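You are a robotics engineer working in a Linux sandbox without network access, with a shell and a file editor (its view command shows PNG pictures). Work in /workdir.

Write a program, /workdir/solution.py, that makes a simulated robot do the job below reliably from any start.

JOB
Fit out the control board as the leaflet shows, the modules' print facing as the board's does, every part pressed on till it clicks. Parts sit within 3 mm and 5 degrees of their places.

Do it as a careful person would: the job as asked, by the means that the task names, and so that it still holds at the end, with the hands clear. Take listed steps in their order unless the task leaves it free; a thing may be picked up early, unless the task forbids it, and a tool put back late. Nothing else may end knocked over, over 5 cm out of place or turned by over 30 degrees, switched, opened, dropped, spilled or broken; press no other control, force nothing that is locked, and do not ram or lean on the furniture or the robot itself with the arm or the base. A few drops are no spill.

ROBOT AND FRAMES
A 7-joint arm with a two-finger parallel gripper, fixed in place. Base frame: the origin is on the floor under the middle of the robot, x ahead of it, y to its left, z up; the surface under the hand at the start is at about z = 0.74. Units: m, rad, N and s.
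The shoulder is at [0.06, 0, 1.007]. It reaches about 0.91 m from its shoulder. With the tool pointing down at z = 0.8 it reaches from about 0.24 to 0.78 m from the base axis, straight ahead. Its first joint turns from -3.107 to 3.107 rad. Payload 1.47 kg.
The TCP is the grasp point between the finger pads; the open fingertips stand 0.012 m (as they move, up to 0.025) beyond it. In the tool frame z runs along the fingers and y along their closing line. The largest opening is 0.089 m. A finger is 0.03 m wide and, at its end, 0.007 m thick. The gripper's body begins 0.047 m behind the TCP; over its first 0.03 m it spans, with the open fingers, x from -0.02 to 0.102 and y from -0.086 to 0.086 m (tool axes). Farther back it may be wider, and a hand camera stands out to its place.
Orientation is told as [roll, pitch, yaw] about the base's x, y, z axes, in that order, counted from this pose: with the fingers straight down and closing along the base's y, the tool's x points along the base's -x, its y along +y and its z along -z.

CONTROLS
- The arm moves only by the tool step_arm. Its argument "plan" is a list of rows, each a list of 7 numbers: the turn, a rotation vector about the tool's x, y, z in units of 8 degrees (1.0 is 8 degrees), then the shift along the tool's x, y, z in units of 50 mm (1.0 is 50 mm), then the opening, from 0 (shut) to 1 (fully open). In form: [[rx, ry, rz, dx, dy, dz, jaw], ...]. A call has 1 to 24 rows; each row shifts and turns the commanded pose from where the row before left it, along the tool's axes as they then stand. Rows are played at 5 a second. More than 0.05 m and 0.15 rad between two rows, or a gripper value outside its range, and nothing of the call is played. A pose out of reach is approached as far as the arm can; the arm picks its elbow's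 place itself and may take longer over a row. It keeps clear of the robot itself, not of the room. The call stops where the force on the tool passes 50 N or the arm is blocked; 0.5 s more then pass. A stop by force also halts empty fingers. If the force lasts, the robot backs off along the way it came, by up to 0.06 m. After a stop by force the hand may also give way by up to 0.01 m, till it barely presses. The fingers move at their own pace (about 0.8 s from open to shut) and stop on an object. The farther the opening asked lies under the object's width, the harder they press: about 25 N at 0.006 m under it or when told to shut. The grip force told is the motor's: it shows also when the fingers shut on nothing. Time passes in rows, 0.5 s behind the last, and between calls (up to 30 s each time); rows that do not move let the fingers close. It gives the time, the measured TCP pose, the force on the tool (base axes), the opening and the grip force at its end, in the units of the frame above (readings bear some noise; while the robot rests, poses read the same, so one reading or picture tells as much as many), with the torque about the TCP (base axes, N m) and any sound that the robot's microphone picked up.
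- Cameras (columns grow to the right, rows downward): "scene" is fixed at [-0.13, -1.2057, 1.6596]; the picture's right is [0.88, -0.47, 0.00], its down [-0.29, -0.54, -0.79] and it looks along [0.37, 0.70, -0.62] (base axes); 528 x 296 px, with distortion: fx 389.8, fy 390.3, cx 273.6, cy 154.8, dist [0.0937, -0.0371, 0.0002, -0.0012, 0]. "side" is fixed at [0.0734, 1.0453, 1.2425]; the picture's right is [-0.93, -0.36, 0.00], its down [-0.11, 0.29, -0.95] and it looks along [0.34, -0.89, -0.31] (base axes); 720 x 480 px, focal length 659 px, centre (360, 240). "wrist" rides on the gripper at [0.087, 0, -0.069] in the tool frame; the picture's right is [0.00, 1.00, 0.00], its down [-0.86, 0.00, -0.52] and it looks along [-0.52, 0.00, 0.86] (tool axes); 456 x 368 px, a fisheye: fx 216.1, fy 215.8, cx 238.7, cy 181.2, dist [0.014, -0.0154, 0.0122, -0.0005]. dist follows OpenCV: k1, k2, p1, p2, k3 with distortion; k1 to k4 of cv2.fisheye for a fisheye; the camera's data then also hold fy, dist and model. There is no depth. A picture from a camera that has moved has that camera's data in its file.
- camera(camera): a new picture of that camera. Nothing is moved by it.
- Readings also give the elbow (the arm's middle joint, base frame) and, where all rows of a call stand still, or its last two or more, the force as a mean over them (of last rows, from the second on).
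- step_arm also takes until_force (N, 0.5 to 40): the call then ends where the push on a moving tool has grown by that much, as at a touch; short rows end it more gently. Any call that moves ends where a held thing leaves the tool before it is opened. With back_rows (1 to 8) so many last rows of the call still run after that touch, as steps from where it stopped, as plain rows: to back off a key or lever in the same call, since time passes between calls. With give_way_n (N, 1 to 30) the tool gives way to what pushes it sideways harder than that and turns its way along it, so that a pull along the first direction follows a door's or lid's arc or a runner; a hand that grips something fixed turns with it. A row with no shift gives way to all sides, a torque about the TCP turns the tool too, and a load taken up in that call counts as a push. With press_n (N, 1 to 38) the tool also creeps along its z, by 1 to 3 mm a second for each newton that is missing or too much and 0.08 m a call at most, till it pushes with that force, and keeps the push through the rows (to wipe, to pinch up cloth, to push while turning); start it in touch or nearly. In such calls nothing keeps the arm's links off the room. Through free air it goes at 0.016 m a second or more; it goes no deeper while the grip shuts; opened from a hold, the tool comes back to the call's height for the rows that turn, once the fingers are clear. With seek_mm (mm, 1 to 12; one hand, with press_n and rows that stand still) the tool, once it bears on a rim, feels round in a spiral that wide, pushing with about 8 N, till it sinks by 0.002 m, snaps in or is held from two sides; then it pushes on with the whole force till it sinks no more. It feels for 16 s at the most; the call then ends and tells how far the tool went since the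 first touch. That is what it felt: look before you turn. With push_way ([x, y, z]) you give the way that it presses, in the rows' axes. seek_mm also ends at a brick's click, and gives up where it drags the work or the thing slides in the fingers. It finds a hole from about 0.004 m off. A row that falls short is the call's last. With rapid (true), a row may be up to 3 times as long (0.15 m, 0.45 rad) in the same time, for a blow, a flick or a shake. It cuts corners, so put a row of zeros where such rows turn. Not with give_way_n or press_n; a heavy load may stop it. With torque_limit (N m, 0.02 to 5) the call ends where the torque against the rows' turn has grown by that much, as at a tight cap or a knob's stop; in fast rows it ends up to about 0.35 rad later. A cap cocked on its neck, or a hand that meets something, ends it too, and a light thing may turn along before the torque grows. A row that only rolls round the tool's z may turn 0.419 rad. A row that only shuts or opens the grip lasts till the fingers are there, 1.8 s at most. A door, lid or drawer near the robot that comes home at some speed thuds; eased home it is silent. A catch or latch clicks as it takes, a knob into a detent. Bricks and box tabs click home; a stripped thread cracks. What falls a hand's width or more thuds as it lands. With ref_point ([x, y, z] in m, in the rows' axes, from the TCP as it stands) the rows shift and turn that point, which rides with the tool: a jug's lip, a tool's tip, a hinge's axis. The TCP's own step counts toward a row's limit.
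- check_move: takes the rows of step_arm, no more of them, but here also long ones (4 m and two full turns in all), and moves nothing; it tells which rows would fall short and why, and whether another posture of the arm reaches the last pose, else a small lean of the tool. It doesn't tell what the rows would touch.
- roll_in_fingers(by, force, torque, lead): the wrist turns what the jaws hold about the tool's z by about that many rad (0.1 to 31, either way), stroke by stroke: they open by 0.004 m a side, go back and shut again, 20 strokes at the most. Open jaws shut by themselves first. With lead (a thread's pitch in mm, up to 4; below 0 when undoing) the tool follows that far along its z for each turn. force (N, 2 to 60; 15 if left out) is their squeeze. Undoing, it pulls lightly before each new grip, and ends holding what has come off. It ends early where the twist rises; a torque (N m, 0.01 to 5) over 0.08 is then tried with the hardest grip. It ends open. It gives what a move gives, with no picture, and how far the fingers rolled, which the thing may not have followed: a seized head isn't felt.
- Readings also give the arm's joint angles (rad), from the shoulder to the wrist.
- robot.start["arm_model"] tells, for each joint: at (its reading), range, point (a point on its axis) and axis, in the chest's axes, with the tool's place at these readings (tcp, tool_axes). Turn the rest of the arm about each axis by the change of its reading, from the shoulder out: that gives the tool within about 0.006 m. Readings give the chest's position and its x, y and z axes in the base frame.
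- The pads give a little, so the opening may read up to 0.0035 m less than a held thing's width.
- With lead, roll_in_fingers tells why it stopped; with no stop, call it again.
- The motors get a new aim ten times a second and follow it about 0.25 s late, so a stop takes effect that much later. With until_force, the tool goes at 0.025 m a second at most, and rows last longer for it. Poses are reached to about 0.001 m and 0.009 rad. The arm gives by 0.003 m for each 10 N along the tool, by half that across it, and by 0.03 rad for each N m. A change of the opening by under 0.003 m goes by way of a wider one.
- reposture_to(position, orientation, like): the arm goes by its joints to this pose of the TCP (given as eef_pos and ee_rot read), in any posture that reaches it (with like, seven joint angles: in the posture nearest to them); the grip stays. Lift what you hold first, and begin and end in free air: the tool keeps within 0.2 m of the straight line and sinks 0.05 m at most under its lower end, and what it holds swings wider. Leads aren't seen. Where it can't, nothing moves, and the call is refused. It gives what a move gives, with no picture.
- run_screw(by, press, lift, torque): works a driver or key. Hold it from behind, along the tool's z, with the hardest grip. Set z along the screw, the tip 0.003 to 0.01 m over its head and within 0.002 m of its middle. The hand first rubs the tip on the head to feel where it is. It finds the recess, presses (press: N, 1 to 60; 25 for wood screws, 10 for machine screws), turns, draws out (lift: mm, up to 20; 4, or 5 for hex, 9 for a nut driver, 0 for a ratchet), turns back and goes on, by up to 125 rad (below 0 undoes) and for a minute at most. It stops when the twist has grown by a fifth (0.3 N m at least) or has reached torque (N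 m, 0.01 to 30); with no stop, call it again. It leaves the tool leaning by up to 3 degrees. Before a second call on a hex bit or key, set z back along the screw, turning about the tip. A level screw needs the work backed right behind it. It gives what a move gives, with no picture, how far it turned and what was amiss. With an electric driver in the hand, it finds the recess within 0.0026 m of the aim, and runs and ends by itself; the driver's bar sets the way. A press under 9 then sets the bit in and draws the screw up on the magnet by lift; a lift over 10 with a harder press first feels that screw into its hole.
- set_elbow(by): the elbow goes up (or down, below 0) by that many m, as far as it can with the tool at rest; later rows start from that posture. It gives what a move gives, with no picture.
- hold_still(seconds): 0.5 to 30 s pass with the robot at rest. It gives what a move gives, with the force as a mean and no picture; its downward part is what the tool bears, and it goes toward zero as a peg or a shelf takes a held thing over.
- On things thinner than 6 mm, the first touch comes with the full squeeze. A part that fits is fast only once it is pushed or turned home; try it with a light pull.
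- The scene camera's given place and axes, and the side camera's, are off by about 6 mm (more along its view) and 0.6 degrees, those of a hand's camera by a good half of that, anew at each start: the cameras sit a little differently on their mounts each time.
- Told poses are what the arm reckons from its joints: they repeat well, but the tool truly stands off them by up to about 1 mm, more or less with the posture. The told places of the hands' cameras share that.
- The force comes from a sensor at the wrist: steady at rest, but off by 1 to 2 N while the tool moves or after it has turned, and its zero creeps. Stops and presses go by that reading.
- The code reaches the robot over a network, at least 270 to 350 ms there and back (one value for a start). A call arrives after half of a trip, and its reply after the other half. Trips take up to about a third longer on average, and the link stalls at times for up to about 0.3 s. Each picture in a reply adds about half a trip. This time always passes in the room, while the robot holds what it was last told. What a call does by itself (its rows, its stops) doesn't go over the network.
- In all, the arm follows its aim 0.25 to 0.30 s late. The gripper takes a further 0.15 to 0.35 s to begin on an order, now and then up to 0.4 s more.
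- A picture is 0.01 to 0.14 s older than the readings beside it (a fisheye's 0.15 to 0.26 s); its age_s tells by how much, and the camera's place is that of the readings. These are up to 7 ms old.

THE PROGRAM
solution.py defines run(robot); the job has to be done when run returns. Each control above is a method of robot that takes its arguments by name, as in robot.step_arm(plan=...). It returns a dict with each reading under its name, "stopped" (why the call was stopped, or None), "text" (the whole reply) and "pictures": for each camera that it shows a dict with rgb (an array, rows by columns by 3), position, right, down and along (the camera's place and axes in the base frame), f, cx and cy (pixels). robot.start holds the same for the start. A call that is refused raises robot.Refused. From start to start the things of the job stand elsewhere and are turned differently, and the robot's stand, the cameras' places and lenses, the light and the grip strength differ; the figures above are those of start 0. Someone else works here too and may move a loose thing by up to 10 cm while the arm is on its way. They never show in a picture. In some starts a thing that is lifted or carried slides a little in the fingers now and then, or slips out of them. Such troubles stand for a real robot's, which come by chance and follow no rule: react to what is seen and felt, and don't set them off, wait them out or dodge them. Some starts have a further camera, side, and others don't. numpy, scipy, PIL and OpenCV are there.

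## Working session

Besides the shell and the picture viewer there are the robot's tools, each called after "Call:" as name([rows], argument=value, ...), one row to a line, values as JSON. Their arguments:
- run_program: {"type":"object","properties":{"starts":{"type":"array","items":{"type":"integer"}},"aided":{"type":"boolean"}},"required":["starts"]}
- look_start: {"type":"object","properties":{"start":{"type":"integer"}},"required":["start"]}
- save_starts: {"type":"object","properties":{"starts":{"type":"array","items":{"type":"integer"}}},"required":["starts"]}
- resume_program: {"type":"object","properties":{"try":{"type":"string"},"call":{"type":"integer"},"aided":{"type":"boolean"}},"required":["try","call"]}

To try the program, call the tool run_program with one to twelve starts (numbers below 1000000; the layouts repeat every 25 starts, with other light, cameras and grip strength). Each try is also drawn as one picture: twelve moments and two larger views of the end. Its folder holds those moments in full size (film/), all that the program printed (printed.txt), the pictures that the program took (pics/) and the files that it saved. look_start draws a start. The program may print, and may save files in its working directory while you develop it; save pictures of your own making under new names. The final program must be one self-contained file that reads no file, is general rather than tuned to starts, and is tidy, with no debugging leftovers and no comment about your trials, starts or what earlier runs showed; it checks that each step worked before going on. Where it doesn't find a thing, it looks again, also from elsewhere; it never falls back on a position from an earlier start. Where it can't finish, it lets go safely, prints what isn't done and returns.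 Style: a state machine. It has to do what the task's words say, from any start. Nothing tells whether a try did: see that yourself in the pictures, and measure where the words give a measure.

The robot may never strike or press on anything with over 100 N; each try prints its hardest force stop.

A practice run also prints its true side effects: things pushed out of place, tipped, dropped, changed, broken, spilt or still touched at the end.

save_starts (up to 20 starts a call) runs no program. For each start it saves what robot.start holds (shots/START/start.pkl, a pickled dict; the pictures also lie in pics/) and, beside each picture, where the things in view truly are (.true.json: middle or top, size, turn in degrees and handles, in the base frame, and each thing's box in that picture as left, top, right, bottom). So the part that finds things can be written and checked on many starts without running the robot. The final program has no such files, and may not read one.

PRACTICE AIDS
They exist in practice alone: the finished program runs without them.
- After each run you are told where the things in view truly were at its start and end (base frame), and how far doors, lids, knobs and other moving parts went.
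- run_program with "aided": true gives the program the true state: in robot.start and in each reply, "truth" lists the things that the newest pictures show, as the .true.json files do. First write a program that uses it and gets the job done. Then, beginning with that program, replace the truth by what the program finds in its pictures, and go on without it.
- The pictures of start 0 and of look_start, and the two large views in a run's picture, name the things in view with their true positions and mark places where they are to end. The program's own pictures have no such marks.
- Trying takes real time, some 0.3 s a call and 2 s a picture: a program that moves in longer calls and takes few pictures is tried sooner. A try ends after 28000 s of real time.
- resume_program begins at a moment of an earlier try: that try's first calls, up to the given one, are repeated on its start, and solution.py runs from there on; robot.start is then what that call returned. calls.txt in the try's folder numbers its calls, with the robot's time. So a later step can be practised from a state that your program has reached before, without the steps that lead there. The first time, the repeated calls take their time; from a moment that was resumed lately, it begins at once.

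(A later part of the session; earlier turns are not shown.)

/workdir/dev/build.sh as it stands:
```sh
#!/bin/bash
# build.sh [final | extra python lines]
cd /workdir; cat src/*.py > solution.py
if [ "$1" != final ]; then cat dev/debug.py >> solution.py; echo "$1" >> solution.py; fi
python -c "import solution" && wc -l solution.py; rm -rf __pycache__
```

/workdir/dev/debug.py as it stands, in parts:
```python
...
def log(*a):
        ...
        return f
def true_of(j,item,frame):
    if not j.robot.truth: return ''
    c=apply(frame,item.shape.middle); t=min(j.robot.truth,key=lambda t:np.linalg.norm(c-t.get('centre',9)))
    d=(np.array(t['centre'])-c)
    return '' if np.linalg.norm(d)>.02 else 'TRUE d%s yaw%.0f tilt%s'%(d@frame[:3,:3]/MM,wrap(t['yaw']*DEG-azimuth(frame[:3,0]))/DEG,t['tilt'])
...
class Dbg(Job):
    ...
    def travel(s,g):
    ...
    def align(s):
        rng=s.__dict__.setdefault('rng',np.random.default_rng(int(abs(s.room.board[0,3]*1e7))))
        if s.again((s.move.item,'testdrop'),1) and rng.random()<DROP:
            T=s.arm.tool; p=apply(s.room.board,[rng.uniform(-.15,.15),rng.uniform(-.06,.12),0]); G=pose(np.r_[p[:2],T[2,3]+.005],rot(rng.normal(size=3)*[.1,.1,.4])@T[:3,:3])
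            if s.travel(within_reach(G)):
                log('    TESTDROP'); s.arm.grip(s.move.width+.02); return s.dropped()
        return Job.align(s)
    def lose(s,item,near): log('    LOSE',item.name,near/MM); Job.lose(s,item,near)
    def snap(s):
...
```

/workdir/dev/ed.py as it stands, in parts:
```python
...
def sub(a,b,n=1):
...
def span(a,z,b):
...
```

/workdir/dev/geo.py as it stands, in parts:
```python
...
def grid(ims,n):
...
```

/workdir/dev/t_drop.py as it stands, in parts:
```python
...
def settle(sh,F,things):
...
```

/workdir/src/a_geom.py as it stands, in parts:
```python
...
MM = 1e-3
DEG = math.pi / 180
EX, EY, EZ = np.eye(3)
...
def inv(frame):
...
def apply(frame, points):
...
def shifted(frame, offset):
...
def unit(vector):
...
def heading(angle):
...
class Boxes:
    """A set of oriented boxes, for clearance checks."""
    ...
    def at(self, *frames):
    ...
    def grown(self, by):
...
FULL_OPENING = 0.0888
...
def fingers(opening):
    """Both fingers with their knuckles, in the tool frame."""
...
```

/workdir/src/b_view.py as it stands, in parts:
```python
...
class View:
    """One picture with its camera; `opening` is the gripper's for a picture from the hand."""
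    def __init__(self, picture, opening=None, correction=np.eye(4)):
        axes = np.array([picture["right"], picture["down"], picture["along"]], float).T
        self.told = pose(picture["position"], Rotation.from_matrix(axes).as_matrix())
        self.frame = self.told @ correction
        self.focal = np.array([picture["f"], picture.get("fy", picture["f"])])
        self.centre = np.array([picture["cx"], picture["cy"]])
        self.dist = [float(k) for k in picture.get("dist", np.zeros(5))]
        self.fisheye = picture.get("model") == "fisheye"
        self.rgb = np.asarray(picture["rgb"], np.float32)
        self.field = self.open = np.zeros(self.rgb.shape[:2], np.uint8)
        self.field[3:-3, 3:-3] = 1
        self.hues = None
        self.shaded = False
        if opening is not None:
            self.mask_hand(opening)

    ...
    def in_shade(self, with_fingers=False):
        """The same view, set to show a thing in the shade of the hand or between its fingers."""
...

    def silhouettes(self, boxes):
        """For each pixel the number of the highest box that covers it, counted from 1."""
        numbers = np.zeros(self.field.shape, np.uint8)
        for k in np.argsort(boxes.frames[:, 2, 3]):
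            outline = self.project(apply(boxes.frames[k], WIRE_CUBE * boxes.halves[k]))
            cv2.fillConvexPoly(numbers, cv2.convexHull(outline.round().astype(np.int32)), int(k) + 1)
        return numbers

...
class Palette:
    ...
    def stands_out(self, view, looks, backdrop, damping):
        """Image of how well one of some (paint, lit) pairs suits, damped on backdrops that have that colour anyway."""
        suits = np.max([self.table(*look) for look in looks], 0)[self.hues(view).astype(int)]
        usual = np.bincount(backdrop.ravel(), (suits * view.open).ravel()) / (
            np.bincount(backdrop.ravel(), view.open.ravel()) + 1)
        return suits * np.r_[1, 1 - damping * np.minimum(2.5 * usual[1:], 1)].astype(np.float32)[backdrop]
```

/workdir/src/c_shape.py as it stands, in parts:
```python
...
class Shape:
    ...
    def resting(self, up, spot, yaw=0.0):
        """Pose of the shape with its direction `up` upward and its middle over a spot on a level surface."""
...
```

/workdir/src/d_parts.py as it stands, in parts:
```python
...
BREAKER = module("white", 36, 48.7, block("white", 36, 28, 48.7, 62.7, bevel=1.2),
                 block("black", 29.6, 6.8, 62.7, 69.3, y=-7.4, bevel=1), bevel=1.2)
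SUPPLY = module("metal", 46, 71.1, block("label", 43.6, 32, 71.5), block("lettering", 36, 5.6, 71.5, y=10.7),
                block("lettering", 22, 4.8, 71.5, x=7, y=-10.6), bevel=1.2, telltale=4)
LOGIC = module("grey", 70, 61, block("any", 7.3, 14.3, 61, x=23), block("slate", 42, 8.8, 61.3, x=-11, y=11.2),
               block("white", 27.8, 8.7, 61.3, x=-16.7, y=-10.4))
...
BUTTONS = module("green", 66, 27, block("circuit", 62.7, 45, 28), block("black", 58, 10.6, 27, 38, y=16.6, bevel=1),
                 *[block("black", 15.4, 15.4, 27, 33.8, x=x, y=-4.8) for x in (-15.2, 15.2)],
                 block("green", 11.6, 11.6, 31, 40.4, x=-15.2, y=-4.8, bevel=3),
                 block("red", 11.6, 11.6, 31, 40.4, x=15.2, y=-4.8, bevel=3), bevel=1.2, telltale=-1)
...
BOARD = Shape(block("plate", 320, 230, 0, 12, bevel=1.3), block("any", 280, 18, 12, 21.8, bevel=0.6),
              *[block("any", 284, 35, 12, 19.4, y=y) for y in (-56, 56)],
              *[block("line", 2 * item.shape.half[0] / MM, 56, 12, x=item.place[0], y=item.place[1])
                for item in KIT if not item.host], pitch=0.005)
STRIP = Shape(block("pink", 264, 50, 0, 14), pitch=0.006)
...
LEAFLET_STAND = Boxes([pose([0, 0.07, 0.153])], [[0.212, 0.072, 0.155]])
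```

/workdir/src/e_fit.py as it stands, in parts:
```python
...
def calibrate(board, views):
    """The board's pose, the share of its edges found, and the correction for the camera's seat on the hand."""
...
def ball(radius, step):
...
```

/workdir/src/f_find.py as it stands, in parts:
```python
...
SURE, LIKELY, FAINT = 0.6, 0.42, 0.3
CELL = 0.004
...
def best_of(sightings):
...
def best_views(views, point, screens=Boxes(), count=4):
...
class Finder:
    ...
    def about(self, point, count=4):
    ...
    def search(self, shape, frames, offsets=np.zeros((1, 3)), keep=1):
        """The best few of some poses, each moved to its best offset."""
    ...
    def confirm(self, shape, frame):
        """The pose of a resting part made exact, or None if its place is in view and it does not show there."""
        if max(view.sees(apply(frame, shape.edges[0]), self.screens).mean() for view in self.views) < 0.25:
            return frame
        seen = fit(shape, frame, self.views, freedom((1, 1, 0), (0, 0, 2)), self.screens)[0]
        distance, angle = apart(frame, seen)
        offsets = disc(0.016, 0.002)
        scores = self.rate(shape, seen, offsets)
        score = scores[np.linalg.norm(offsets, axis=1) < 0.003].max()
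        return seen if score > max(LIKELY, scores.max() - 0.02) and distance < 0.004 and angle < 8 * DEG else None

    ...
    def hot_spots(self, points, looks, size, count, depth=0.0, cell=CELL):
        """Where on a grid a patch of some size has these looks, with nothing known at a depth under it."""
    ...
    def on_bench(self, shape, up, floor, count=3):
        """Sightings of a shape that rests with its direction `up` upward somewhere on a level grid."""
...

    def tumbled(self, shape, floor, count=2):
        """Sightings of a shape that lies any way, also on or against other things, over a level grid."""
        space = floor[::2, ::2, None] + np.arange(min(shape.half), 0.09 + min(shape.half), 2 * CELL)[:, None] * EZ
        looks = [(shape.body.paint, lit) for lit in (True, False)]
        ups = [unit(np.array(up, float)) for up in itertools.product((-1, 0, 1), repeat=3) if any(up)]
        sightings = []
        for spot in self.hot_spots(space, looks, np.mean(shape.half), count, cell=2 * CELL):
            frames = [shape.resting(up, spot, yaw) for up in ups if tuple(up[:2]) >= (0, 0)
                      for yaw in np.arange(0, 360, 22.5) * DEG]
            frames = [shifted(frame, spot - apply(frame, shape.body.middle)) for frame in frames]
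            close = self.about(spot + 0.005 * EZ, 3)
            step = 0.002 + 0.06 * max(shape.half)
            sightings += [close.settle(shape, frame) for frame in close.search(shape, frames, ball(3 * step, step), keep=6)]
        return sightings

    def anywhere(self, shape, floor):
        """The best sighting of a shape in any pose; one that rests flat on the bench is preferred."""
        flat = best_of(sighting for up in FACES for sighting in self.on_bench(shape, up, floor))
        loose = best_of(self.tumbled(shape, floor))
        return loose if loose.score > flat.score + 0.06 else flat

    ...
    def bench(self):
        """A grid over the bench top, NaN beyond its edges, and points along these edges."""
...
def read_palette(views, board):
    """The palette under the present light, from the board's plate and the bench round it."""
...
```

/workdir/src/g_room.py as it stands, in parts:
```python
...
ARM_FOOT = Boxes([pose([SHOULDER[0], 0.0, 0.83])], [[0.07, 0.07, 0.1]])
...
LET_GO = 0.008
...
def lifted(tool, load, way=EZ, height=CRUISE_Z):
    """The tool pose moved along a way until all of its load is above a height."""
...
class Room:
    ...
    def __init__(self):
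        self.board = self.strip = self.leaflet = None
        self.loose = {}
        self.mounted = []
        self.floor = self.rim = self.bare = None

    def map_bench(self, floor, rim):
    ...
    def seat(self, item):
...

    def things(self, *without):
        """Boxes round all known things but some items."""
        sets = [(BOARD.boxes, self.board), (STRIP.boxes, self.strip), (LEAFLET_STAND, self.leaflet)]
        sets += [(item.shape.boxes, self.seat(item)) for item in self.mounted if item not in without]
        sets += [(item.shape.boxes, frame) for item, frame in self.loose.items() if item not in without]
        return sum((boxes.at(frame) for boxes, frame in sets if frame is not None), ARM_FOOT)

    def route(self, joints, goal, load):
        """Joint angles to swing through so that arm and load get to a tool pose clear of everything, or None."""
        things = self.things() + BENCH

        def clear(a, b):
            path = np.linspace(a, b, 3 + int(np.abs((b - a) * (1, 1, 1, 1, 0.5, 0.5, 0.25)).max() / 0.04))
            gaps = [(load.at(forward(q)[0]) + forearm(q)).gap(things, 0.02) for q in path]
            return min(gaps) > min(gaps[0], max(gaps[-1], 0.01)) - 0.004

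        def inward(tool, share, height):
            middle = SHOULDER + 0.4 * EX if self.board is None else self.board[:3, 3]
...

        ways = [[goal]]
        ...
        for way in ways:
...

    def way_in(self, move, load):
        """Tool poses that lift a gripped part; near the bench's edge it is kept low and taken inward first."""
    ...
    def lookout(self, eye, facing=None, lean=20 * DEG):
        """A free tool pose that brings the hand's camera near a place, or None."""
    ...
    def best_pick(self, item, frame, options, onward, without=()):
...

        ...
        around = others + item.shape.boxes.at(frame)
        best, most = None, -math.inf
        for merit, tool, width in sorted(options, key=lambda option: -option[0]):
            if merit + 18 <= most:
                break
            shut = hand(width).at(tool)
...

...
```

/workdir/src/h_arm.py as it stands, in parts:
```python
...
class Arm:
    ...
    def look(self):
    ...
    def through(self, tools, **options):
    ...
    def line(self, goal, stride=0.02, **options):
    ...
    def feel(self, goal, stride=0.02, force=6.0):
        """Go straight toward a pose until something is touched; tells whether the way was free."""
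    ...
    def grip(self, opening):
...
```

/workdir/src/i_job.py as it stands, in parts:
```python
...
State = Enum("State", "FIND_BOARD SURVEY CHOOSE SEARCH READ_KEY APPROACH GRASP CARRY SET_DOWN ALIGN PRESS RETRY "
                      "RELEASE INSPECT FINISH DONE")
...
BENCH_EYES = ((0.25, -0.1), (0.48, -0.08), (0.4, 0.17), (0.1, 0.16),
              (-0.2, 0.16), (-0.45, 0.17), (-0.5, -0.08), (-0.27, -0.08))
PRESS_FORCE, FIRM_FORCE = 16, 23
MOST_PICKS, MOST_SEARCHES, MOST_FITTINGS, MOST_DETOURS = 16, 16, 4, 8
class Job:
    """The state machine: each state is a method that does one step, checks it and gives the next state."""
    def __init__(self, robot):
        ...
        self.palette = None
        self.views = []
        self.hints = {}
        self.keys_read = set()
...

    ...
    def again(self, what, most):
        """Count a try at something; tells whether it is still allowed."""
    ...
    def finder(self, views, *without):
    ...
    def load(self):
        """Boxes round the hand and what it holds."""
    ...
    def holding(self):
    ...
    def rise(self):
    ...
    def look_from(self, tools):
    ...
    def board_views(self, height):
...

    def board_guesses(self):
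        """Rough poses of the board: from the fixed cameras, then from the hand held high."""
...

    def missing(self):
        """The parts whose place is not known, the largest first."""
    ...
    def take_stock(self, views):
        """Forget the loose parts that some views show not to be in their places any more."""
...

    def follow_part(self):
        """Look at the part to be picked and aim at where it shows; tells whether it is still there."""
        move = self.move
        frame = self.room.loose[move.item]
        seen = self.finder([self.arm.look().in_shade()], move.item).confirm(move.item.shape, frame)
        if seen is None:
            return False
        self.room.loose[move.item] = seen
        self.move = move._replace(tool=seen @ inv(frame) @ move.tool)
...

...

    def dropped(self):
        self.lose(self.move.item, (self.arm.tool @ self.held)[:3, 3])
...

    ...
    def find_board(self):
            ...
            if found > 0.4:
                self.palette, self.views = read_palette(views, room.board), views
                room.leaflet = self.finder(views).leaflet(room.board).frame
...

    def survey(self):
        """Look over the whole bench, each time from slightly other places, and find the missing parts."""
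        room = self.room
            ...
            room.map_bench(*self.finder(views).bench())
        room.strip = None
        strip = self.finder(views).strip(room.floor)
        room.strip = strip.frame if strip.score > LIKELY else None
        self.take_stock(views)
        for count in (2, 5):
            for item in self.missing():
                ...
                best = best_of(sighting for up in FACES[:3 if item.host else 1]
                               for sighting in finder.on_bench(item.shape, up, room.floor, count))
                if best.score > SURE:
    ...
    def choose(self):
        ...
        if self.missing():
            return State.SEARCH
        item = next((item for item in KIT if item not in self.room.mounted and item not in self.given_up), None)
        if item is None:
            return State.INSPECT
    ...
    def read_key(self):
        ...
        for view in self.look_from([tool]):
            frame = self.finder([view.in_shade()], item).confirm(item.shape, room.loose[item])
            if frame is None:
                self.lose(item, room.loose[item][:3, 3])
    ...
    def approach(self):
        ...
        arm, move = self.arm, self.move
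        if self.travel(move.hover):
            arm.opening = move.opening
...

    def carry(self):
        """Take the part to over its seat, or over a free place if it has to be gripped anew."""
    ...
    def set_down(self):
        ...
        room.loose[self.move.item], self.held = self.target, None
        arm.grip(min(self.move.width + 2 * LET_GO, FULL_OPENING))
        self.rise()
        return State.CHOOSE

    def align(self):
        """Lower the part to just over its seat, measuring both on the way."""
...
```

```bash
cd /workdir; dev/build.sh final; cat dev/lib.py dev/t_search.py dev/ed.py dev/D dev/Q; ls; ls dev; ls runs 2>/dev/null | tail -20
```

```text
1642 solution.py
import glob,sys,time,os
for f in sorted(glob.glob('/workdir/src/*.py')): exec(compile(open(f).read(),f,'exec'))
sys.path.insert(0,'/workdir/dev')
from geo import save,grid,truth,pickle
np.set_printoptions(suppress=True,precision=2,linewidth=200)
def crop(view,centre,w,n=340,pts=(),gamma=.7,cols=((255,0,255),(0,255,255),(255,255,0))):
    d=unit(centre-view.eye); ex=unit(np.cross(d,-view.frame[:3,1])); ex=-ex if ex@view.frame[:3,0]<0 else ex; ey=np.cross(d,ex)
    s=(np.arange(n)+.5)/n*w-w/2
    im=sample(view.rgb,view.project(centre+s[None,:,None]*ex+s[:,None,None]*ey),smooth=cv2.INTER_CUBIC)
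    im=np.ascontiguousarray((255*(np.clip(im,0,255)/255)**gamma).astype(np.uint8))
    for P,c in zip(pts,cols):
        r=P-view.eye; Q=r*(np.linalg.norm(centre-view.eye)/(r@d))[:,None]
        for u,v in zip((Q@ex+w/2)/w*n-.5,(Q@ey+w/2)/w*n-.5):
            if 0<=u<n and 0<=v<n: cv2.circle(im,(int(round(u)),int(round(v))),1,c,-1)
    return im
def over(view,pts,k=2,cols=((255,0,255),(0,255,255),(255,255,0))):
    im=cv2.resize(view.rgb*(0.7+0.3*view.open[...,None])+25*(1-view.open[...,None])*np.array([0,0,1.]),None,fx=k,fy=k,interpolation=cv2.INTER_CUBIC); im=np.clip(im,0,255).astype(np.uint8)
    for i,P in enumerate(pts):
        for u,v in (view.project(P)+.5)*k-.5:
            if 0<=u<im.shape[1]-1 and 0<=v<im.shape[0]-1: im[int(round(v)),int(round(u))]=cols[i%len(cols)]
    return im
def six(T): return np.r_[T[:3,3]/MM,rotvec(T)/DEG]
SURV={int(f.split('start')[1].split('/')[0]):f for f in glob.glob('/workdir/runs/00[789]_*/log.pkl')}
def survey(st):
    B,C,Fs=pickle.load(open('/workdir/dev/cal.pkl','rb'))[st]
    V=[View(e['pic'],e['width'],C) for e in pickle.load(open(SURV[st],'rb'))]
    P=apply(B,lattice(np.arange(-.14,.14,.005),[-.108,-.02,.02],.012).reshape(-1,3))
    Q=lattice(np.arange(-.3,.3,.008),np.arange(-.15,.15,.008)).reshape(-1,3); Q=apply(B,Q[(abs(Q[:,0])>.175)|(abs(Q[:,1])>.13)])
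    w,b=[np.median(np.concatenate([sample(v.rgb,v.project(X[v.sees(X)])) for v in V]),0) for X in (P,Q)]
    return V,B,Fs,Palette(w,b)
class Run:
    def __init__(s,name):
        s.name=name; s.C,s.S=pickle.load(open(glob.glob('/workdir/runs/%s/calls.pkl'%name)[0],'rb'))
    def snap(s,i): return s.S[max(k for k in s.S if k<i)]
    def after(s,i): return s.S[min([k for k in s.S if k>=i] or [max(s.S)])]
    def width(s,i): return next(s.C[k][2]['width'] for k in range(i,-1,-1) if isinstance(s.C[k][2],dict) and 'width' in s.C[k][2])
    def view(s,i): return View(s.C[i][2]['pictures']['wrist'],s.width(i),s.S[max(s.S)]['C'])
    def pics(s): return [i for i,c in enumerate(s.C) if c[0]=='camera' and c[1]['camera']=='wrist']
    @cached_property
    def pal(s): return Palette(*s.S[max(s.S)]['pal'])
    def room(s,i):
        d=s.snap(i); r=Room(); r.board,r.strip,r.leaflet=d['board'],d['strip'],d['leaflet']; r.loose={ITEMS[k]:v for k,v in d['loose'].items()}; r.mounted=[ITEMS[k] for k in d['mounted']]
        fake_bench(r)
        return r
def fake_bench(r):
    fl=lattice(np.arange(-0.3, 1.1, CELL), np.arange(-1.0, 1.0, CELL), BENCH_Z); q=apply(inv(r.board),fl)
    b=ndimage.distance_transform_edt((abs(q[...,0])>.66)|(q[...,1]<-.21)|(q[...,1]>.55)); fl[b*CELL>.03]=np.nan; r.map_bench(fl,fl[b==1])
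def layout(st):
    B=pickle.load(open('/workdir/dev/cal.pkl','rb'))[st][0]; F,G,R=pickle.load(open(f'/workdir/dev/det/{st}.pkl','rb'))
    r=Room(); r.board,r.leaflet,r.strip=B,F,G; r.loose={KIT[i]:f for i,(s,f) in R.items() if s>.4}; fake_bench(r); return r
exec(open('lib.py').read())
import re
NAMES={'terminal':'terminal block','relay base':'relay base','plug':'terminal plug','relay K':'relay'}
def tname(it): return next((v for k,v in NAMES.items() if k in it.name),it.name)
def searches(name):
    """(first call, last call) of each SEARCH with pictures"""
    L=[re.match(r'#(\d+) \S+ (\w+)',l) for l in open(f'../runs/{name}/log.txt')]; L=[(int(m[1]),m[2]) for m in L if m]
    return [(a,b) for (a,s),(b,_) in zip(L,L[1:]) if s=='SEARCH' and b>a]
def case(r,a,b):
    P=[i for i in r.pics() if a<i<=b]; room=r.room(a+1); miss=[it for it in KIT if it not in room.loose and it not in room.mounted]
    return [r.view(i) for i in P],room,miss,sum((r.C[i][2].get('truth') or [] for i in P),[])
if __name__=='__main__':
  rows=[]
  for arg in sys.argv[1:]:
    n,i,nm=arg.split(':'); r=Run(n); a,b=next(s for s in searches(n) if s[0]>=int(i)); V,room,miss,tr=case(r,a,b); it=next(x for x in KIT if x.name.startswith(nm))
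    spot=np.r_[np.mean([v.eye for v in V],0)[:2],BENCH_Z]; t=min([x for x in tr if x['name']==tname(it)],key=lambda x:np.linalg.norm(x['centre']-spot)); c=np.array(t['centre'])
    f=Finder(V,r.pal,room.things(it)); t0=time.time(); s=f.anywhere(it.shape,patch(room.floor,spot,.16)); print(arg,a,t['centre'],t['yaw'],t['tilt'],'%.2f'%s.score,s.frame is not None and (apply(s.frame,it.shape.middle),s.frame[2,:3]),'%.0fs'%(time.time()-t0))
    rows+=[crop(v,c,.15,300,[] if s.frame is None else [trace(it.shape,s.frame,v,f.screens)[0]],gamma=.8) for v in V[:3]]
  save('a',grid(rows,6))
import glob
def sub(a,b,n=1):
    hits=[f for f in glob.glob('/workdir/src/*.py') if a in open(f).read()]
    assert len(hits)==1,(hits,a[:60]); s=open(hits[0]).read(); assert n==0 or s.count(a)==n,(s.count(a),a[:60]); open(hits[0],'w').write(s.replace(a,b))
def span(a,z,b):
    hits=[f for f in glob.glob('/workdir/src/*.py') if a in open(f).read()]
    assert len(hits)==1,(hits,a[:60]); s=open(hits[0]).read(); assert s.count(a)==1,a; i=s.index(a); j=s.index(z,i+1) if z else len(s); open(hits[0],'w').write(s[:i]+b+s[j:])
#!/usr/bin/env python
import sys,re,glob
for f in sorted(glob.glob(f'/workdir/runs/{sys.argv[1]}/log.txt')):
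    print('==',f.split('/')[-2]); out=''; cur=None
    for l in open(f):
        l=re.sub(' +',' ',l)
        if m:=re.match(r'#(\d+) \S+ APPROACH (.*) (MOUNT|REGRIP t\d)',l):
            if m[2]!=cur: out+=f'\n{m[2]}:'; cur=m[2]
            out+=f' {m[1]}'+('M' if m[3]=='MOUNT' else m[3][-2:])
        elif 'TESTDROP' in l: out+=' DROP'
        elif 'left the tool' in l: out+=' SLIP'
        elif m:=re.match(r' anywhere (.*?) (\d\.\d\d)',l): out+=' '+('' if m[1]==cur else m[1][:5])+m[2][1:]
        elif m:=re.match(r'#(\d+) \S+ (SURVEY|RETRY|NUDGE|INSPECT)',l): out+=' '+m[2][0]
        elif 'part False' in l: out+=' pf'
        elif 'until_force\': 6.0} off F' in l: out+=' touch'
        elif 'CHOOSE' in l and 'grasp' in l: out+=' miss'
        elif 'heard snap' in l: out+=' OK'
        elif 'travel False' in l: out+=' tf'
        elif 'Traceback' in l: out+=' CRASH'
        elif (m:=re.match(r' LOSE (.*?) \[',l)) and m[1]!=cur: out+=' -'+m[1][:5]
    print('\n'.join(x[:420] for x in out.split('\n') if not re.fullmatch(r'.*:( \d+t\d)* \d+M OK( I)?| S',x)))
#!/bin/bash
# unusual lines only
for d in /workdir/runs/$1; do echo "== $(basename $d)"; /workdir/dev/L $(basename $d) | grep -v -e ' seat ' -e 'part True' -e 'grasp w.*CARRY' -e '16} off.*heard snap' -e 'hold 0\.[2-9]. \[-\?[01]\.[0-9]\? -\?0\.[0-9]\? -\?[01]\.[0-9]\? -\?0\.[0-9]\? -\?[012]\.' -e 'MOUNT' -e READ_KEY -e notch -e FIND_BOARD -e INSPECT -e FINISH -e SET_DOWN -e 'REGRIP t0' -e 'travel True' -e 'until_force: 3.0} off \[[^ ]* [^ ]* -\?[01]\.' -e '^#[0-9] .*SURVEY' -e 'missing \[\]' | sed -e 's/array//g' -e 's/heard None//' -e 's/stopped in row//'| cut -c1-${W:-130}; done
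dev
pics
runs
shots
solution.py
src
start0
v
D
L
Q
ba.py
ba17.pkl
ba2.py
bad1.pkl
bad2.pkl
build.sh
cal.pkl
cal17.pkl
col.pkl
debug.py
det
ed.py
ex_close.py
ex_survey.py
exarm.py
exbase.py
geo.py
hold1.pkl
hold2.pkl
lib.py
meas.py
notch.pkl
replay.py
t.py
t2.py
t3.py
t4.py
t_board.py
t_cal.py
t_close.py
t_col.py
t_drop.py
t_find.py
t_hand.py
t_hold.py
t_hv.py
t_ik.py
t_leaf.py
t_meas.py
t_meas2.py
t_notch.py
t_notch2.py
t_plan.py
t_search.py
t_show.py
t_stand.py
t_track.py
010_start14
010_start17
011_start17
012_start1
012_start10
012_start14
012_start17
013_start1
014_start1
014_start13
014_start18
014_start19
014_start2
014_start42
014_start6
014_start8
015_start21
015_start23
015_start24
015_start4
```

Call:
run_program(starts=[25,28])

```text
start 25: the program ran to its end; ended at 1476 s after 725 calls; force stops 0; side effects: none; picture: runs/016_start25/film.png
truly, at the start (base frame, m): circuit breaker middle [0.639, -0.307, 0.775], turned -122.0 degrees; power supply middle [0.446, -0.469, 0.776], turned 97.0 degrees; logic controller middle [0.331, -0.526, 0.771], turned 148.0 degrees; input module middle [0.429, -0.543, 0.769], turned 165.0 degrees; output module middle [0.598, -0.486, 0.769], turned 2.0 degrees; terminal block middle [0.333, 0.246, 0.762], turned 33.0 degrees; terminal block middle [0.358, -0.733, 0.762], turned 8.0 degrees; terminal block middle [0.281, -0.29, 0.762], turned 54.0 degrees; fuse base middle [0.417, 0.217, 0.756], turned -23.0 degrees; relay base middle [0.281, -0.113, 0.754], turned -47.0 degrees; relay base middle [0.515, 0.287, 0.754], turned 163.0 degrees; button board middle [0.299, -0.213, 0.76], turned 7.0 degrees; terminal plug middle [0.746, 0.137, 0.752], turned 173.0 degrees; terminal plug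 middle [0.642, -0.205, 0.752], turned -86.0 degrees; memory module middle [0.496, 0.117, 0.755], turned 135.0 degrees; relay middle [0.708, 0.072, 0.76], turned 154.0 degrees
truly, at the end (base frame, m): circuit breaker middle [0.506, -0.147, 0.789], turned -90.0 degrees; power supply middle [0.504, -0.193, 0.794], turned -90.0 degrees; logic controller middle [0.506, -0.262, 0.785], turned -90.0 degrees; input module middle [0.506, -0.32, 0.783], turned -90.0 degrees; output module middle [0.506, -0.358, 0.783], turned -90.0 degrees; terminal block middle [0.394, -0.133, 0.776], turned -91.0 degrees; terminal block middle [0.394, -0.159, 0.776], turned -90.0 degrees; terminal block middle [0.394, -0.185, 0.776], turned -90.0 degrees; fuse base middle [0.394, -0.212, 0.77], turned -90.0 degrees; relay base middle [0.394, -0.247, 0.768], turned -90.0 degrees; relay base middle [0.394, -0.286, 0.768], turned -90.0 degrees; button board middle [0.394, -0.344, 0.774], turned -90.0 degrees; terminal plug middle [0.506, -0.362, 0.817], turned 90.0 degrees; terminal plug middle [0.506, -0.324, 0.817], turned -90.0 degrees; memory module middle [0.506, -0.285, 0.824], turned 91.0 degrees; relay middle [0.394, -0.286, 0.795], turned -90.0 degrees
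Not done: the power supply is not mounted; it was not found.

start 28: the program ran to its end; ended at 940 s after 434 calls; force stops 0; side effects: none; picture: runs/016_start28/film.png
truly, at the start (base frame, m): circuit breaker middle [0.371, 0.014, 0.775], turned 155.0 degrees; power supply middle [0.343, -0.413, 0.776], turned 77.0 degrees; logic controller middle [0.504, -0.557, 0.771], turned 55.0 degrees; input module middle [0.514, -0.396, 0.769], turned 82.0 degrees; output module middle [0.596, -0.221, 0.769], turned -114.0 degrees; terminal block middle [0.296, 0.088, 0.762], turned -112.0 degrees; terminal block middle [0.539, -0.667, 0.762], turned 116.0 degrees; terminal block middle [0.323, 0.208, 0.762], turned 25.0 degrees; fuse base middle [0.315, -0.154, 0.756], turned -154.0 degrees; relay base middle [0.722, 0.129, 0.754], turned -134.0 degrees; relay base middle [0.479, 0.324, 0.754], turned -21.0 degrees; button board middle [0.319, -0.553, 0.76], turned 169.0 degrees; terminal plug middle [0.467, 0.052, 0.752], turned 94.0 degrees; terminal plug middle [0.284, 0.145, 0.752], turned 119.0 degrees; memory module middle [0.464, 0.092, 0.755], turned -131.0 degrees; relay middle [0.409, 0.08, 0.76], turned -142.0 degrees
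truly, at the end (base frame, m): circuit breaker middle [0.506, -0.096, 0.789], turned -90.0 degrees; power supply middle [0.506, -0.146, 0.79], turned -90.0 degrees; logic controller middle [0.506, -0.212, 0.785], turned -90.0 degrees; input module middle [0.506, -0.27, 0.783], turned -90.0 degrees; output module middle [0.506, -0.308, 0.783], turned -90.0 degrees; terminal block middle [0.394, -0.083, 0.776], turned -90.0 degrees; terminal block middle [0.394, -0.109, 0.776], turned -90.0 degrees; terminal block middle [0.394, -0.135, 0.776], turned -90.0 degrees; fuse base middle [0.394, -0.162, 0.77], turned -90.0 degrees; relay base middle [0.394, -0.196, 0.768], turned -90.0 degrees; relay base middle [0.394, -0.237, 0.768], turned -90.0 degrees; button board middle [0.394, -0.294, 0.774], turned -90.0 degrees; terminal plug middle [0.506, -0.274, 0.817], turned 90.0 degrees; terminal plug middle [0.506, -0.312, 0.817], turned -90.0 degrees; memory module middle [0.507, -0.235, 0.824], turned -91.0 degrees; relay middle [0.394, -0.237, 0.795], turned -90.0 degrees
```

```bash
cd /workdir; ls runs/016_start25 runs/016_start25/pics | head -30; sed -n 1,110p runs/016_start25/calls.txt | cut -c1-230
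```

```text
runs/016_start25:
calls.txt
film
film.png
pics
printed.txt
solution.py

runs/016_start25/pics:
000_scene.json
000_scene.png
000_side.json
000_side.png
000_wrist.json
000_wrist.png
004_wrist.json
004_wrist.png
006_wrist.json
006_wrist.png
010_wrist.json
010_wrist.png
013_wrist.json
013_wrist.png
015_wrist.json
015_wrist.png
017_wrist.json
017_wrist.png
020_wrist.json
020_wrist.png
022_wrist.json
1 3.8 s reposture_to
2 7.5 s reposture_to
3 7.8 s camera
4 10.4 s reposture_to
5 10.7 s camera
6 13.4 s reposture_to
7 15.9 s reposture_to
8 16.3 s camera
9 20.0 s reposture_to
10 20.3 s camera
11 22.7 s reposture_to
12 23.0 s camera
13 24.5 s reposture_to
14 24.8 s camera
15 27.4 s reposture_to
16 27.7 s camera
17 30.3 s reposture_to
18 30.6 s camera
19 32.4 s reposture_to
20 32.7 s camera
21 35.5 s reposture_to
22 35.9 s camera
23 38.6 s reposture_to
24 38.9 s camera
25 53.7 s reposture_to
26 54.0 s camera
27 56.8 s step_arm
28 57.1 s camera
29 61.7 s step_arm
30 63.9 s step_arm
31 67.8 s step_arm
32 69.9 s reposture_to
33 70.2 s camera
34 74.6 s step_arm
35 74.9 s camera
36 76.5 s step_arm
37 79.8 s step_arm
38 80.9 s step_arm
39 82.8 s step_arm
40 84.6 s step_arm
41 88.4 s reposture_to
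42 88.7 s camera
43 92.4 s step_arm
44 92.7 s camera
45 96.1 s step_arm
46 98.1 s step_arm
47 102.2 s step_arm
48 104.7 s reposture_to
49 108.1 s reposture_to
50 109.9 s step_arm
51 111.2 s step_arm
52 114.4 s reposture_to
53 114.7 s camera
54 117.0 s reposture_to
55 117.3 s camera
56 119.6 s reposture_to
57 119.9 s camera
58 130.6 s reposture_to
59 130.9 s camera
60 133.6 s reposture_to
61 133.9 s camera
62 137.8 s reposture_to
63 138.1 s camera
64 141.1 s reposture_to
65 141.4 s camera
66 144.0 s reposture_to
67 144.3 s camera
68 145.8 s reposture_to
69 146.2 s camera
70 148.6 s reposture_to
71 148.9 s camera
72 150.8 s reposture_to
73 151.1 s camera
74 152.8 s reposture_to
75 153.1 s camera
76 155.0 s reposture_to
77 155.3 s camera
78 157.2 s reposture_to
79 157.6 s camera
80 171.6 s reposture_to
81 171.9 s camera
82 174.6 s reposture_to
83 174.9 s camera
84 178.8 s reposture_to
85 179.2 s camera
86 182.7 s reposture_to
87 183.0 s camera
88 185.3 s reposture_to
89 185.7 s camera
90 188.3 s reposture_to
91 188.7 s camera
92 191.3 s reposture_to
93 191.6 s camera
94 194.1 s reposture_to
95 194.4 s camera
96 196.3 s reposture_to
97 196.6 s camera
98 198.6 s reposture_to
99 198.9 s camera
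100 200.7 s reposture_to
101 201.0 s camera
102 215.0 s reposture_to
103 215.3 s camera
104 216.7 s reposture_to
105 217.1 s camera
106 218.6 s reposture_to
107 218.9 s camera
108 225.5 s reposture_to
109 225.8 s camera
110 228.4 s reposture_to
```

View /workdir/runs/016_start25/film.png

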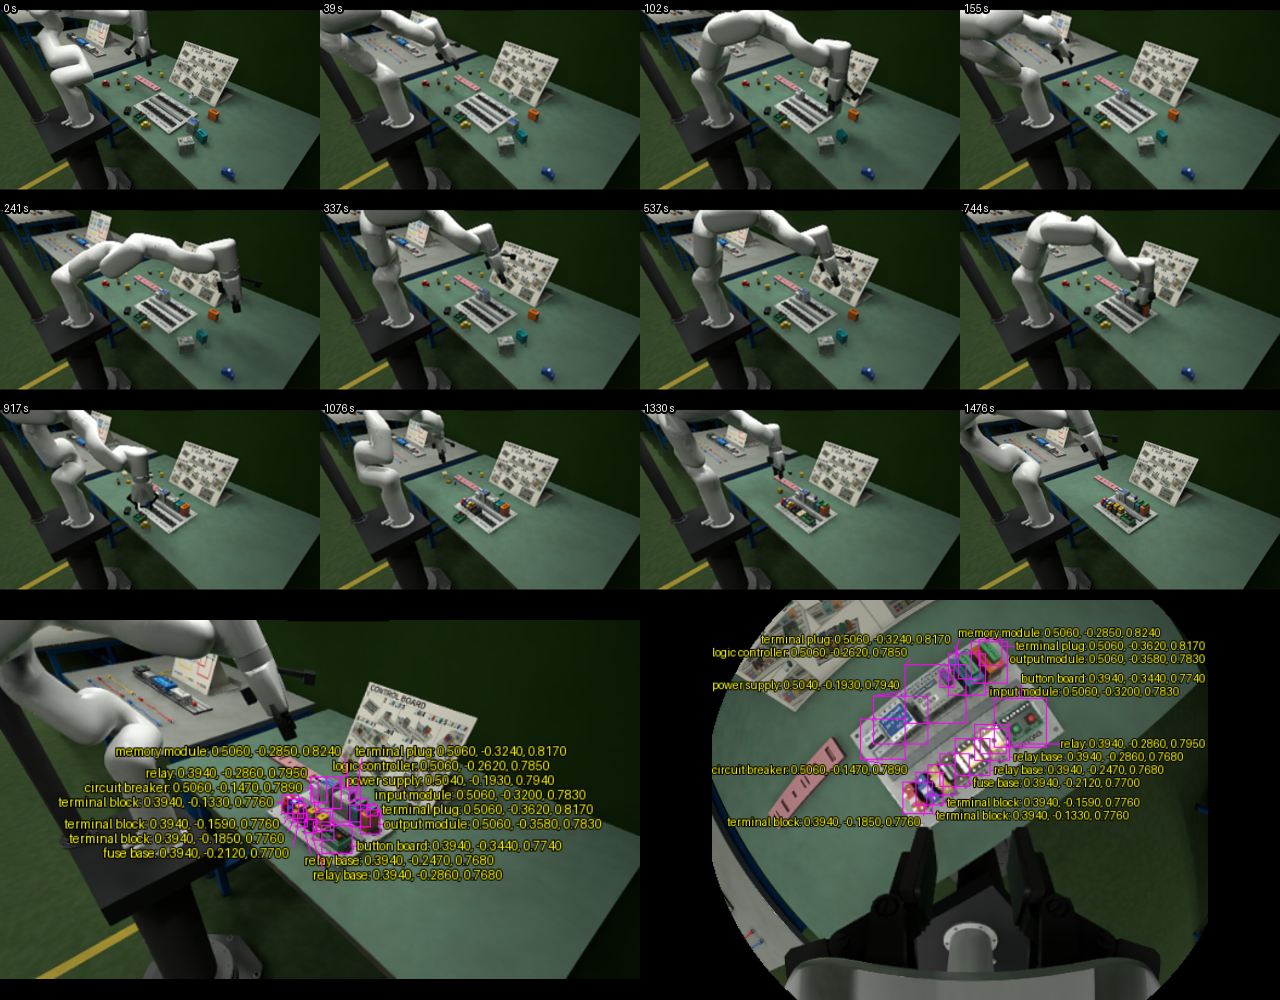

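```bash
cd /workdir; cp -r src /tmp/src_016; cd dev; cat > /tmp/e1.py <<'EOF'
from ed import *
# --- change detection
sub('''        self.hues = None
        self.shaded = False
''','''        self.hues = None
        self.shaded = self.compared = self.changed = False
''')
sub('''    def silhouettes(self, boxes):''','''    def compare(self, earlier, movables):
        """Mark what differs from an earlier view from the same place, leaving out things that are known to move."""
        now, then = (cv2.GaussianBlur(np.log(view.rgb + 20), (0, 0), 1) for view in (self, earlier))
        self.compared = (self.open * earlier.open > 0) & (self.silhouettes(movables) == 0)
        then += np.median((now - then)[self.compared], 0)
        slack = np.ones((5, 5), np.uint8)
        excess = [a - cv2.dilate(b, slack) for a, b in ((now, then), (then, now), (-now, -then), (-then, -now))]
        self.changed = ndimage.binary_closing(np.max(excess, (0, 3)) > 0.06, slack)

    def silhouettes(self, boxes):''')
sub('''        return suits * np.r_[1, 1 - damping * np.minimum(2.5 * usual[1:], 1)].astype(np.float32)[backdrop]''',
'''        unusual = np.r_[1, 1 - damping * np.minimum(2.5 * usual[1:], 1)].astype(np.float32)[backdrop]
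        return suits * np.where(view.compared, view.changed, unusual)''')
sub('''        """Image of how well one of some (paint, lit) pairs suits, damped on backdrops that have that colour anyway."""''',
'''        """Image of how well one of some (paint, lit) pairs suits, damped where that colour was there anyway."""''')
span('''    def things(self, *without):''','''    def route(''','''    def parts(self, *without):
        """Boxes round all parts whose place is known, but some."""
        frames = {**self.loose, **{item: self.seat(item) for item in self.mounted}}
        return sum((item.shape.boxes.at(frame) for item, frame in frames.items() if item not in without), Boxes())

    def things(self, *without):
        """Boxes round all known things but some parts."""
        sets = (BOARD.boxes, self.board), (STRIP.boxes, self.strip), (LEAFLET_STAND, self.leaflet)
        return sum((boxes.at(frame) for boxes, frame in sets if frame is not None), ARM_FOOT) + self.parts(*without)

''')
sub('''        self.views = []
        self.hints = {}''','''        self.first_views = []
        self.first_parts = None
        self.hints = {}''')
sub('''    def board_guesses(self):''','''    def revisit(self, first_views):
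        """Views from the same places as some of the first ones, with what has changed since marked."""
        views = []
        for earlier in first_views if self.first_parts else ():
            for view in self.look_from([earlier.tool]):
                view.compare(earlier, (self.first_parts + self.room.parts()).grown(0.002))
                views.append(view)
        return views

    def board_guesses(self):''')
sub('''self.palette, self.views = read_palette(views, room.board), views''','''self.palette, self.first_views = read_palette(views, room.board), views''')
span('''        """Look over the whole bench, each time''','''        room.strip = None
''','''        """Look over the whole bench, in turn from new places and from the first ones, and find the missing parts."""
        room, count = self.room, self.tries["survey"]
        self.tries["survey"] += 1
        views = self.revisit(self.first_views) if count % 2 else []
        if not views:
            aside = 0.04 * heading(1.2 * count) * (count > 0)
            views = (self.board_views(0.27) if count else self.first_views) + self.look_from(
                room.lookout(apply(room.board, [x, y, 0.3]) + aside) for x, y in BENCH_EYES)
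        if room.floor is None:
            room.board, _, self.arm.correction = calibrate(room.board, views)
            self.palette, self.first_views = read_palette(views, room.board), views
            room.map_bench(*self.finder(views).bench())
''')
sub('''        for count in (2, 5):''','''        for spots in (2, 5):''')
sub('''finder.on_bench(item.shape, up, room.floor, count))''','''finder.on_bench(item.shape, up, room.floor, spots))''')
sub('''            return State.SEARCH
        item = next(''','''            return State.SEARCH
        self.first_parts = self.first_parts or self.room.parts()
        item = next(''')
sub('''        self.take_stock(views)
        for other in self.missing():''','''        views += self.revisit(best_views(self.first_views, spot, count=5))
        self.take_stock(views)
        for other in self.missing():''')
# --- pose search
span('''    def tumbled(self, shape, floor, count=2):''','''    def anywhere(''','''    def tumbled(self, shape, floor, count=2):
        """Sightings of a shape that lies any way, also on or against other things, over a level grid."""
        space = floor[::2, ::2, None] + np.arange(min(shape.half), 0.09 + min(shape.half), 2 * CELL)[:, None] * EZ
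        looks = [(shape.body.paint, lit) for lit in (True, False)]
        ups = [unit(np.array(up, float)) for up in itertools.product((-1, 0, 1), repeat=3) if any(up)]
        sightings = []
        for spot in self.hot_spots(space, looks, np.mean(shape.half), count, cell=2 * CELL):
            frames = [shape.resting(up, spot, yaw) for up in ups if tuple(up[:2]) >= (0, 0)
                      for yaw in np.arange(0, 360, 22.5) * DEG]
            frames = [shifted(frame, spot - apply(frame, shape.body.middle)) for frame in frames]
            close = self.about(spot + 0.005 * EZ, 3)
            step = 0.002 + 0.06 * max(shape.half)
            sightings += [close.settle(shape, frame) for frame in close.search(shape, frames, ball(3 * step, step), keep=6)]
        return sightings

''')
# --- confirm, grasp, variety
sub('''score > max(LIKELY, scores.max() - 0.02)''','''score > max(FAINT, scores.max() - 0.02)''')
sub('''        """Look at the part to be picked and aim at where it shows; tells whether it is still there."""
        move = self.move
        frame = self.room.loose[move.item]
        seen = self.finder([self.arm.look().in_shade()], move.item).confirm(move.item.shape, frame)
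        if seen is None:
            return False
''','''        """Look at the part to be picked and aim at where it shows; tells whether it is still there."""
        move = self.move
        frame = self.room.loose[move.item]
        seen = self.confirm(move.item, self.arm.look())
        if seen is None:
            return False
''')
sub('''    def follow_part(self):''','''    def confirm(self, item, view):
        """A loose part's pose in one close view, or None; a search that finds it there again outweighs the view."""
        frame = self.room.loose[item]
        seen = self.finder([view.in_shade()], item).confirm(item.shape, frame)
        return frame if seen is None and not self.again((item, *frame[:2, 3].round(2)), 1) else seen

    def follow_part(self):''')
sub('''            frame = self.finder([view.in_shade()], item).confirm(item.shape, room.loose[item])
''','''            frame = self.confirm(item, view)
''')
sub('''        self.mounted = []
        self.floor''','''        self.mounted = []
        self.failed_picks = np.zeros((0, 4, 4))
        self.floor''')
sub('''        best, most = None, -math.inf
        for merit, tool, width in sorted(options, key=lambda option: -option[0]):''','''        best, most = None, -math.inf
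        options = [(merit - 10 * np.sum(np.abs((self.failed_picks - tool) * (1, 1, 1, 10)).max((1, 2)) < 0.2), tool, width)
                   for merit, tool, width in options]
        for merit, tool, width in sorted(options, key=lambda option: -option[0]):''')
sub('''    def dropped(self):''','''    def missed(self):
        """Draw the open hand back from a pick that did not work; the part has to be looked for."""
        move, room = self.move, self.room
        self.arm.line(move.hover)
        room.failed_picks = np.r_[room.failed_picks, [move.tool]]
        self.lose(move.item, move.tool[:3, 3])
        return State.CHOOSE

    def dropped(self):''')
span('''        if self.travel(move.hover):''','''    def carry(self):''','''        if not self.travel(move.hover):
            self.move = move._replace(hover=arm.tool)
            return self.missed()
        arm.opening = move.opening
        top = apply(self.room.loose[move.item], move.item.shape.corners)[:, 2].max()
        near = lifted(move.tool, fingers(move.width), (move.hover - move.tool)[:3, 3], top + 0.012)
        if self.follow_part() and arm.feel(near) and self.follow_part() and arm.feel(self.move.tool, 0.004):
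            return State.GRASP
        return self.missed()

    def grasp(self):
        """Shut the fingers and lift the part; where their opening is not as planned, it is only moved aside."""
        arm, move = self.arm, self.move
        arm.grip(0.0)
        self.target, self.fittings = move.target, 0
        if not self.holding():
            self.move, self.fittings = move._replace(width=round(arm.width + 0.001, 3), target=None), MOST_FITTINGS
        if 0.55 * move.width < arm.width < move.opening - 0.003:
            self.held = inv(move.tool) @ self.room.loose.pop(move.item)
            if arm.through(self.room.way_in(move, self.load()), until_force=LIFT_FORCE) or not self.holding():
                return State.CARRY
            arm.feel(move.tool)
        self.held = None
        arm.grip(move.opening)
        return self.missed()

''')
sub('''PRESS_FORCE, FIRM_FORCE = 16, 23''','''LIFT_FORCE, PRESS_FORCE, FIRM_FORCE = 10, 16, 23''')
sub('''        arm.grip(min(self.move.width + 2 * LET_GO, FULL_OPENING))
        self.rise()
''','''        arm.grip(min(self.move.width + 2 * LET_GO, FULL_OPENING))
        self.rise()
        if self.fittings:
            self.lose(self.move.item, self.target[:3, 3])
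''')
EOF
python /tmp/e1.py 2>&1 || PYTHONPATH=. python /tmp/e1.py; cd ..; dev/build.sh final; grep -n "grasp w\|#.*step_arm" runs/014_start1/log.txt | head -5; python - <<'EOF'
import pickle,glob,numpy as np
# force right after closing the grip, over earlier runs
import sys; sys.path.insert(0,'/workdir')
F=[]
for f in sorted(glob.glob('/workdir/runs/01[45]*/calls.pkl')):
    C,S=pickle.load(open(f,'rb'))
    for i,(n,k,o) in enumerate(C):
        if n=='step_arm' and len(k['plan'])==1 and k['plan'][0][6]==0 and not any(k['plan'][0][:6]) and 'press_n' not in k:
            F.append(np.r_[np.array(o['force'])-C[i-1][2]['force'], np.array(C[i+1][2].get('force',[0,0,0]))-o['force']])
F=np.array(F); print(len(F)); print(np.percentile(F,[0,1,5,50,95,99,100],axis=0).round(1))
EOF
```

```text
Traceback (most recent call last):
  File "/tmp/e1.py", line 1, in <module>
    from ed import *
ModuleNotFoundError: No module named 'ed'
1689 solution.py
7:    grasp w 0.0359 27.9 CARRY
11:    #35 step_arm {'until_force': 3.0} off [-0.2 -1.6  2.1  0.   0.1 -0. ] F [-0.2, 0.3, 0.1] w 0.0359 heard None stopped in row 7: touch
15:    grasp w 0.05 27.7 CARRY
20:    #50 step_arm {'press_n': 16} off [-0.3  0.   0.5  0.  -0.1 -0.1] F [-7.2, -4.1, 15.1] w 0.05 heard snap 
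24:    grasp w 0.05 27.8 CARRY
339
[[-1.4 -2.7 -1.1 -1.5 -2.1 -5. ]
 [-1.  -0.8 -0.5 -0.8 -1.4 -3.7]
 [-0.5 -0.4 -0.3 -0.5 -0.5 -2.9]
 [ 0.   0.   0.   0.   0.  -0.7]
 [ 0.4  0.5  2.2  0.5  0.5 -0.1]
 [ 0.8  1.2  2.9  1.   0.9  0.3]
 [ 1.6  2.   3.1  1.6  2.7  0.6]]
```

```bash
cd /workdir/dev; python - <<'EOF'
s=open('debug.py').read()
a=s.index("        if s.again((s.move.item,'testdrop'),1)"); b=s.index("            T=s.arm.tool; p=apply(")
s=s[:a]+"""        hard=s.move.item.shape in (BREAKER,SUPPLY,LOGIC,BUTTONS)
        if DROP and s.again((s.move.item,'testdrop'),HARD if hard else 1) and rng.random()<(1 if hard and HARD>1 else DROP):
"""+s[b:]
s=s.replace("DROP=0\n","DROP=0; HARD=1; ASSIST=False\n")
s=s.replace("    def lose(s,item,near)","""    def search(s):
        it=s.missing()[0]; n=len(CALLS); r=Job.search(s)
        if not ASSIST or len(CALLS)==n: return r
        P=[c[2] for c in CALLS[n:] if c[0]=='camera']; known=[apply(f,o.shape.middle) for o,f in s.room.loose.items() if o!=it]+[apply(s.room.seat(o),o.shape.middle) for o in s.room.mounted]
        tr=[t for p in P for t in p.get('truth') or [] if t['name']==tname(it) and np.linalg.norm(np.array(known)-t['centre'],axis=1).min()>.008]
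        if not tr: log('    NOTRUTH'); return r
        t=tr[-1]; c=np.array(t['centre']); f=s.room.loose.get(it)
        if f is not None and np.linalg.norm(apply(f,it.shape.middle)-c)<.005 and abs(np.arccos(np.clip(f[2,2],-1,1))/DEG-t['tilt'])<12: return r
        fd=s.finder([View(p['pictures']['wrist'],s.arm.width,s.arm.correction) for p in P],it).about(c+.01*EZ,5); a=t['tilt']*DEG
        fr=[it.shape.resting(np.array([np.sin(a)*np.cos(b),np.sin(a)*np.sin(b),np.cos(a)]),c,y) for b in np.arange(0,180,30 if 10<t['tilt']<170 else 180)*DEG for y in np.arange(0,360,15)*DEG]
        fr=[shifted(g,c-apply(g,it.shape.middle)) for g in fr]; b=best_of(fd.settle(it.shape,g) for g in fd.search(it.shape,fr,ball(.002,.002),keep=8))
        log('    ASSIST',it.name,t['centre'],t['tilt'],'%.2f'%b.score,(apply(b.frame,it.shape.middle)-c)/MM); s.room.loose[it]=b.frame; s.hints.pop(it,None); return r
    def lose(s,item,near)""")
s=s.replace("def true_of(","""NAMES={'terminal':'terminal block','relay base':'relay base','plug':'terminal plug','relay K':'relay'}
def tname(it): return next((v for k,v in NAMES.items() if k in it.name),it.name)
def true_of(""")
open('debug.py','w').write(s)
s=open('D').read()
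s=s.replace("        elif 'left the tool'","        elif 'ASSIST' in l: out+=' ASSIST'\n        elif 'NOTRUTH' in l: out+=' nt'\n        elif 'left the tool'")
open('D','w').write(s)
EOF
./build.sh "LIMIT=2600;DROP=.35;HARD=3;ASSIST=True;MOST_SEARCHES=24;MOST_PICKS=30"
```

```text
1797 solution.py
```

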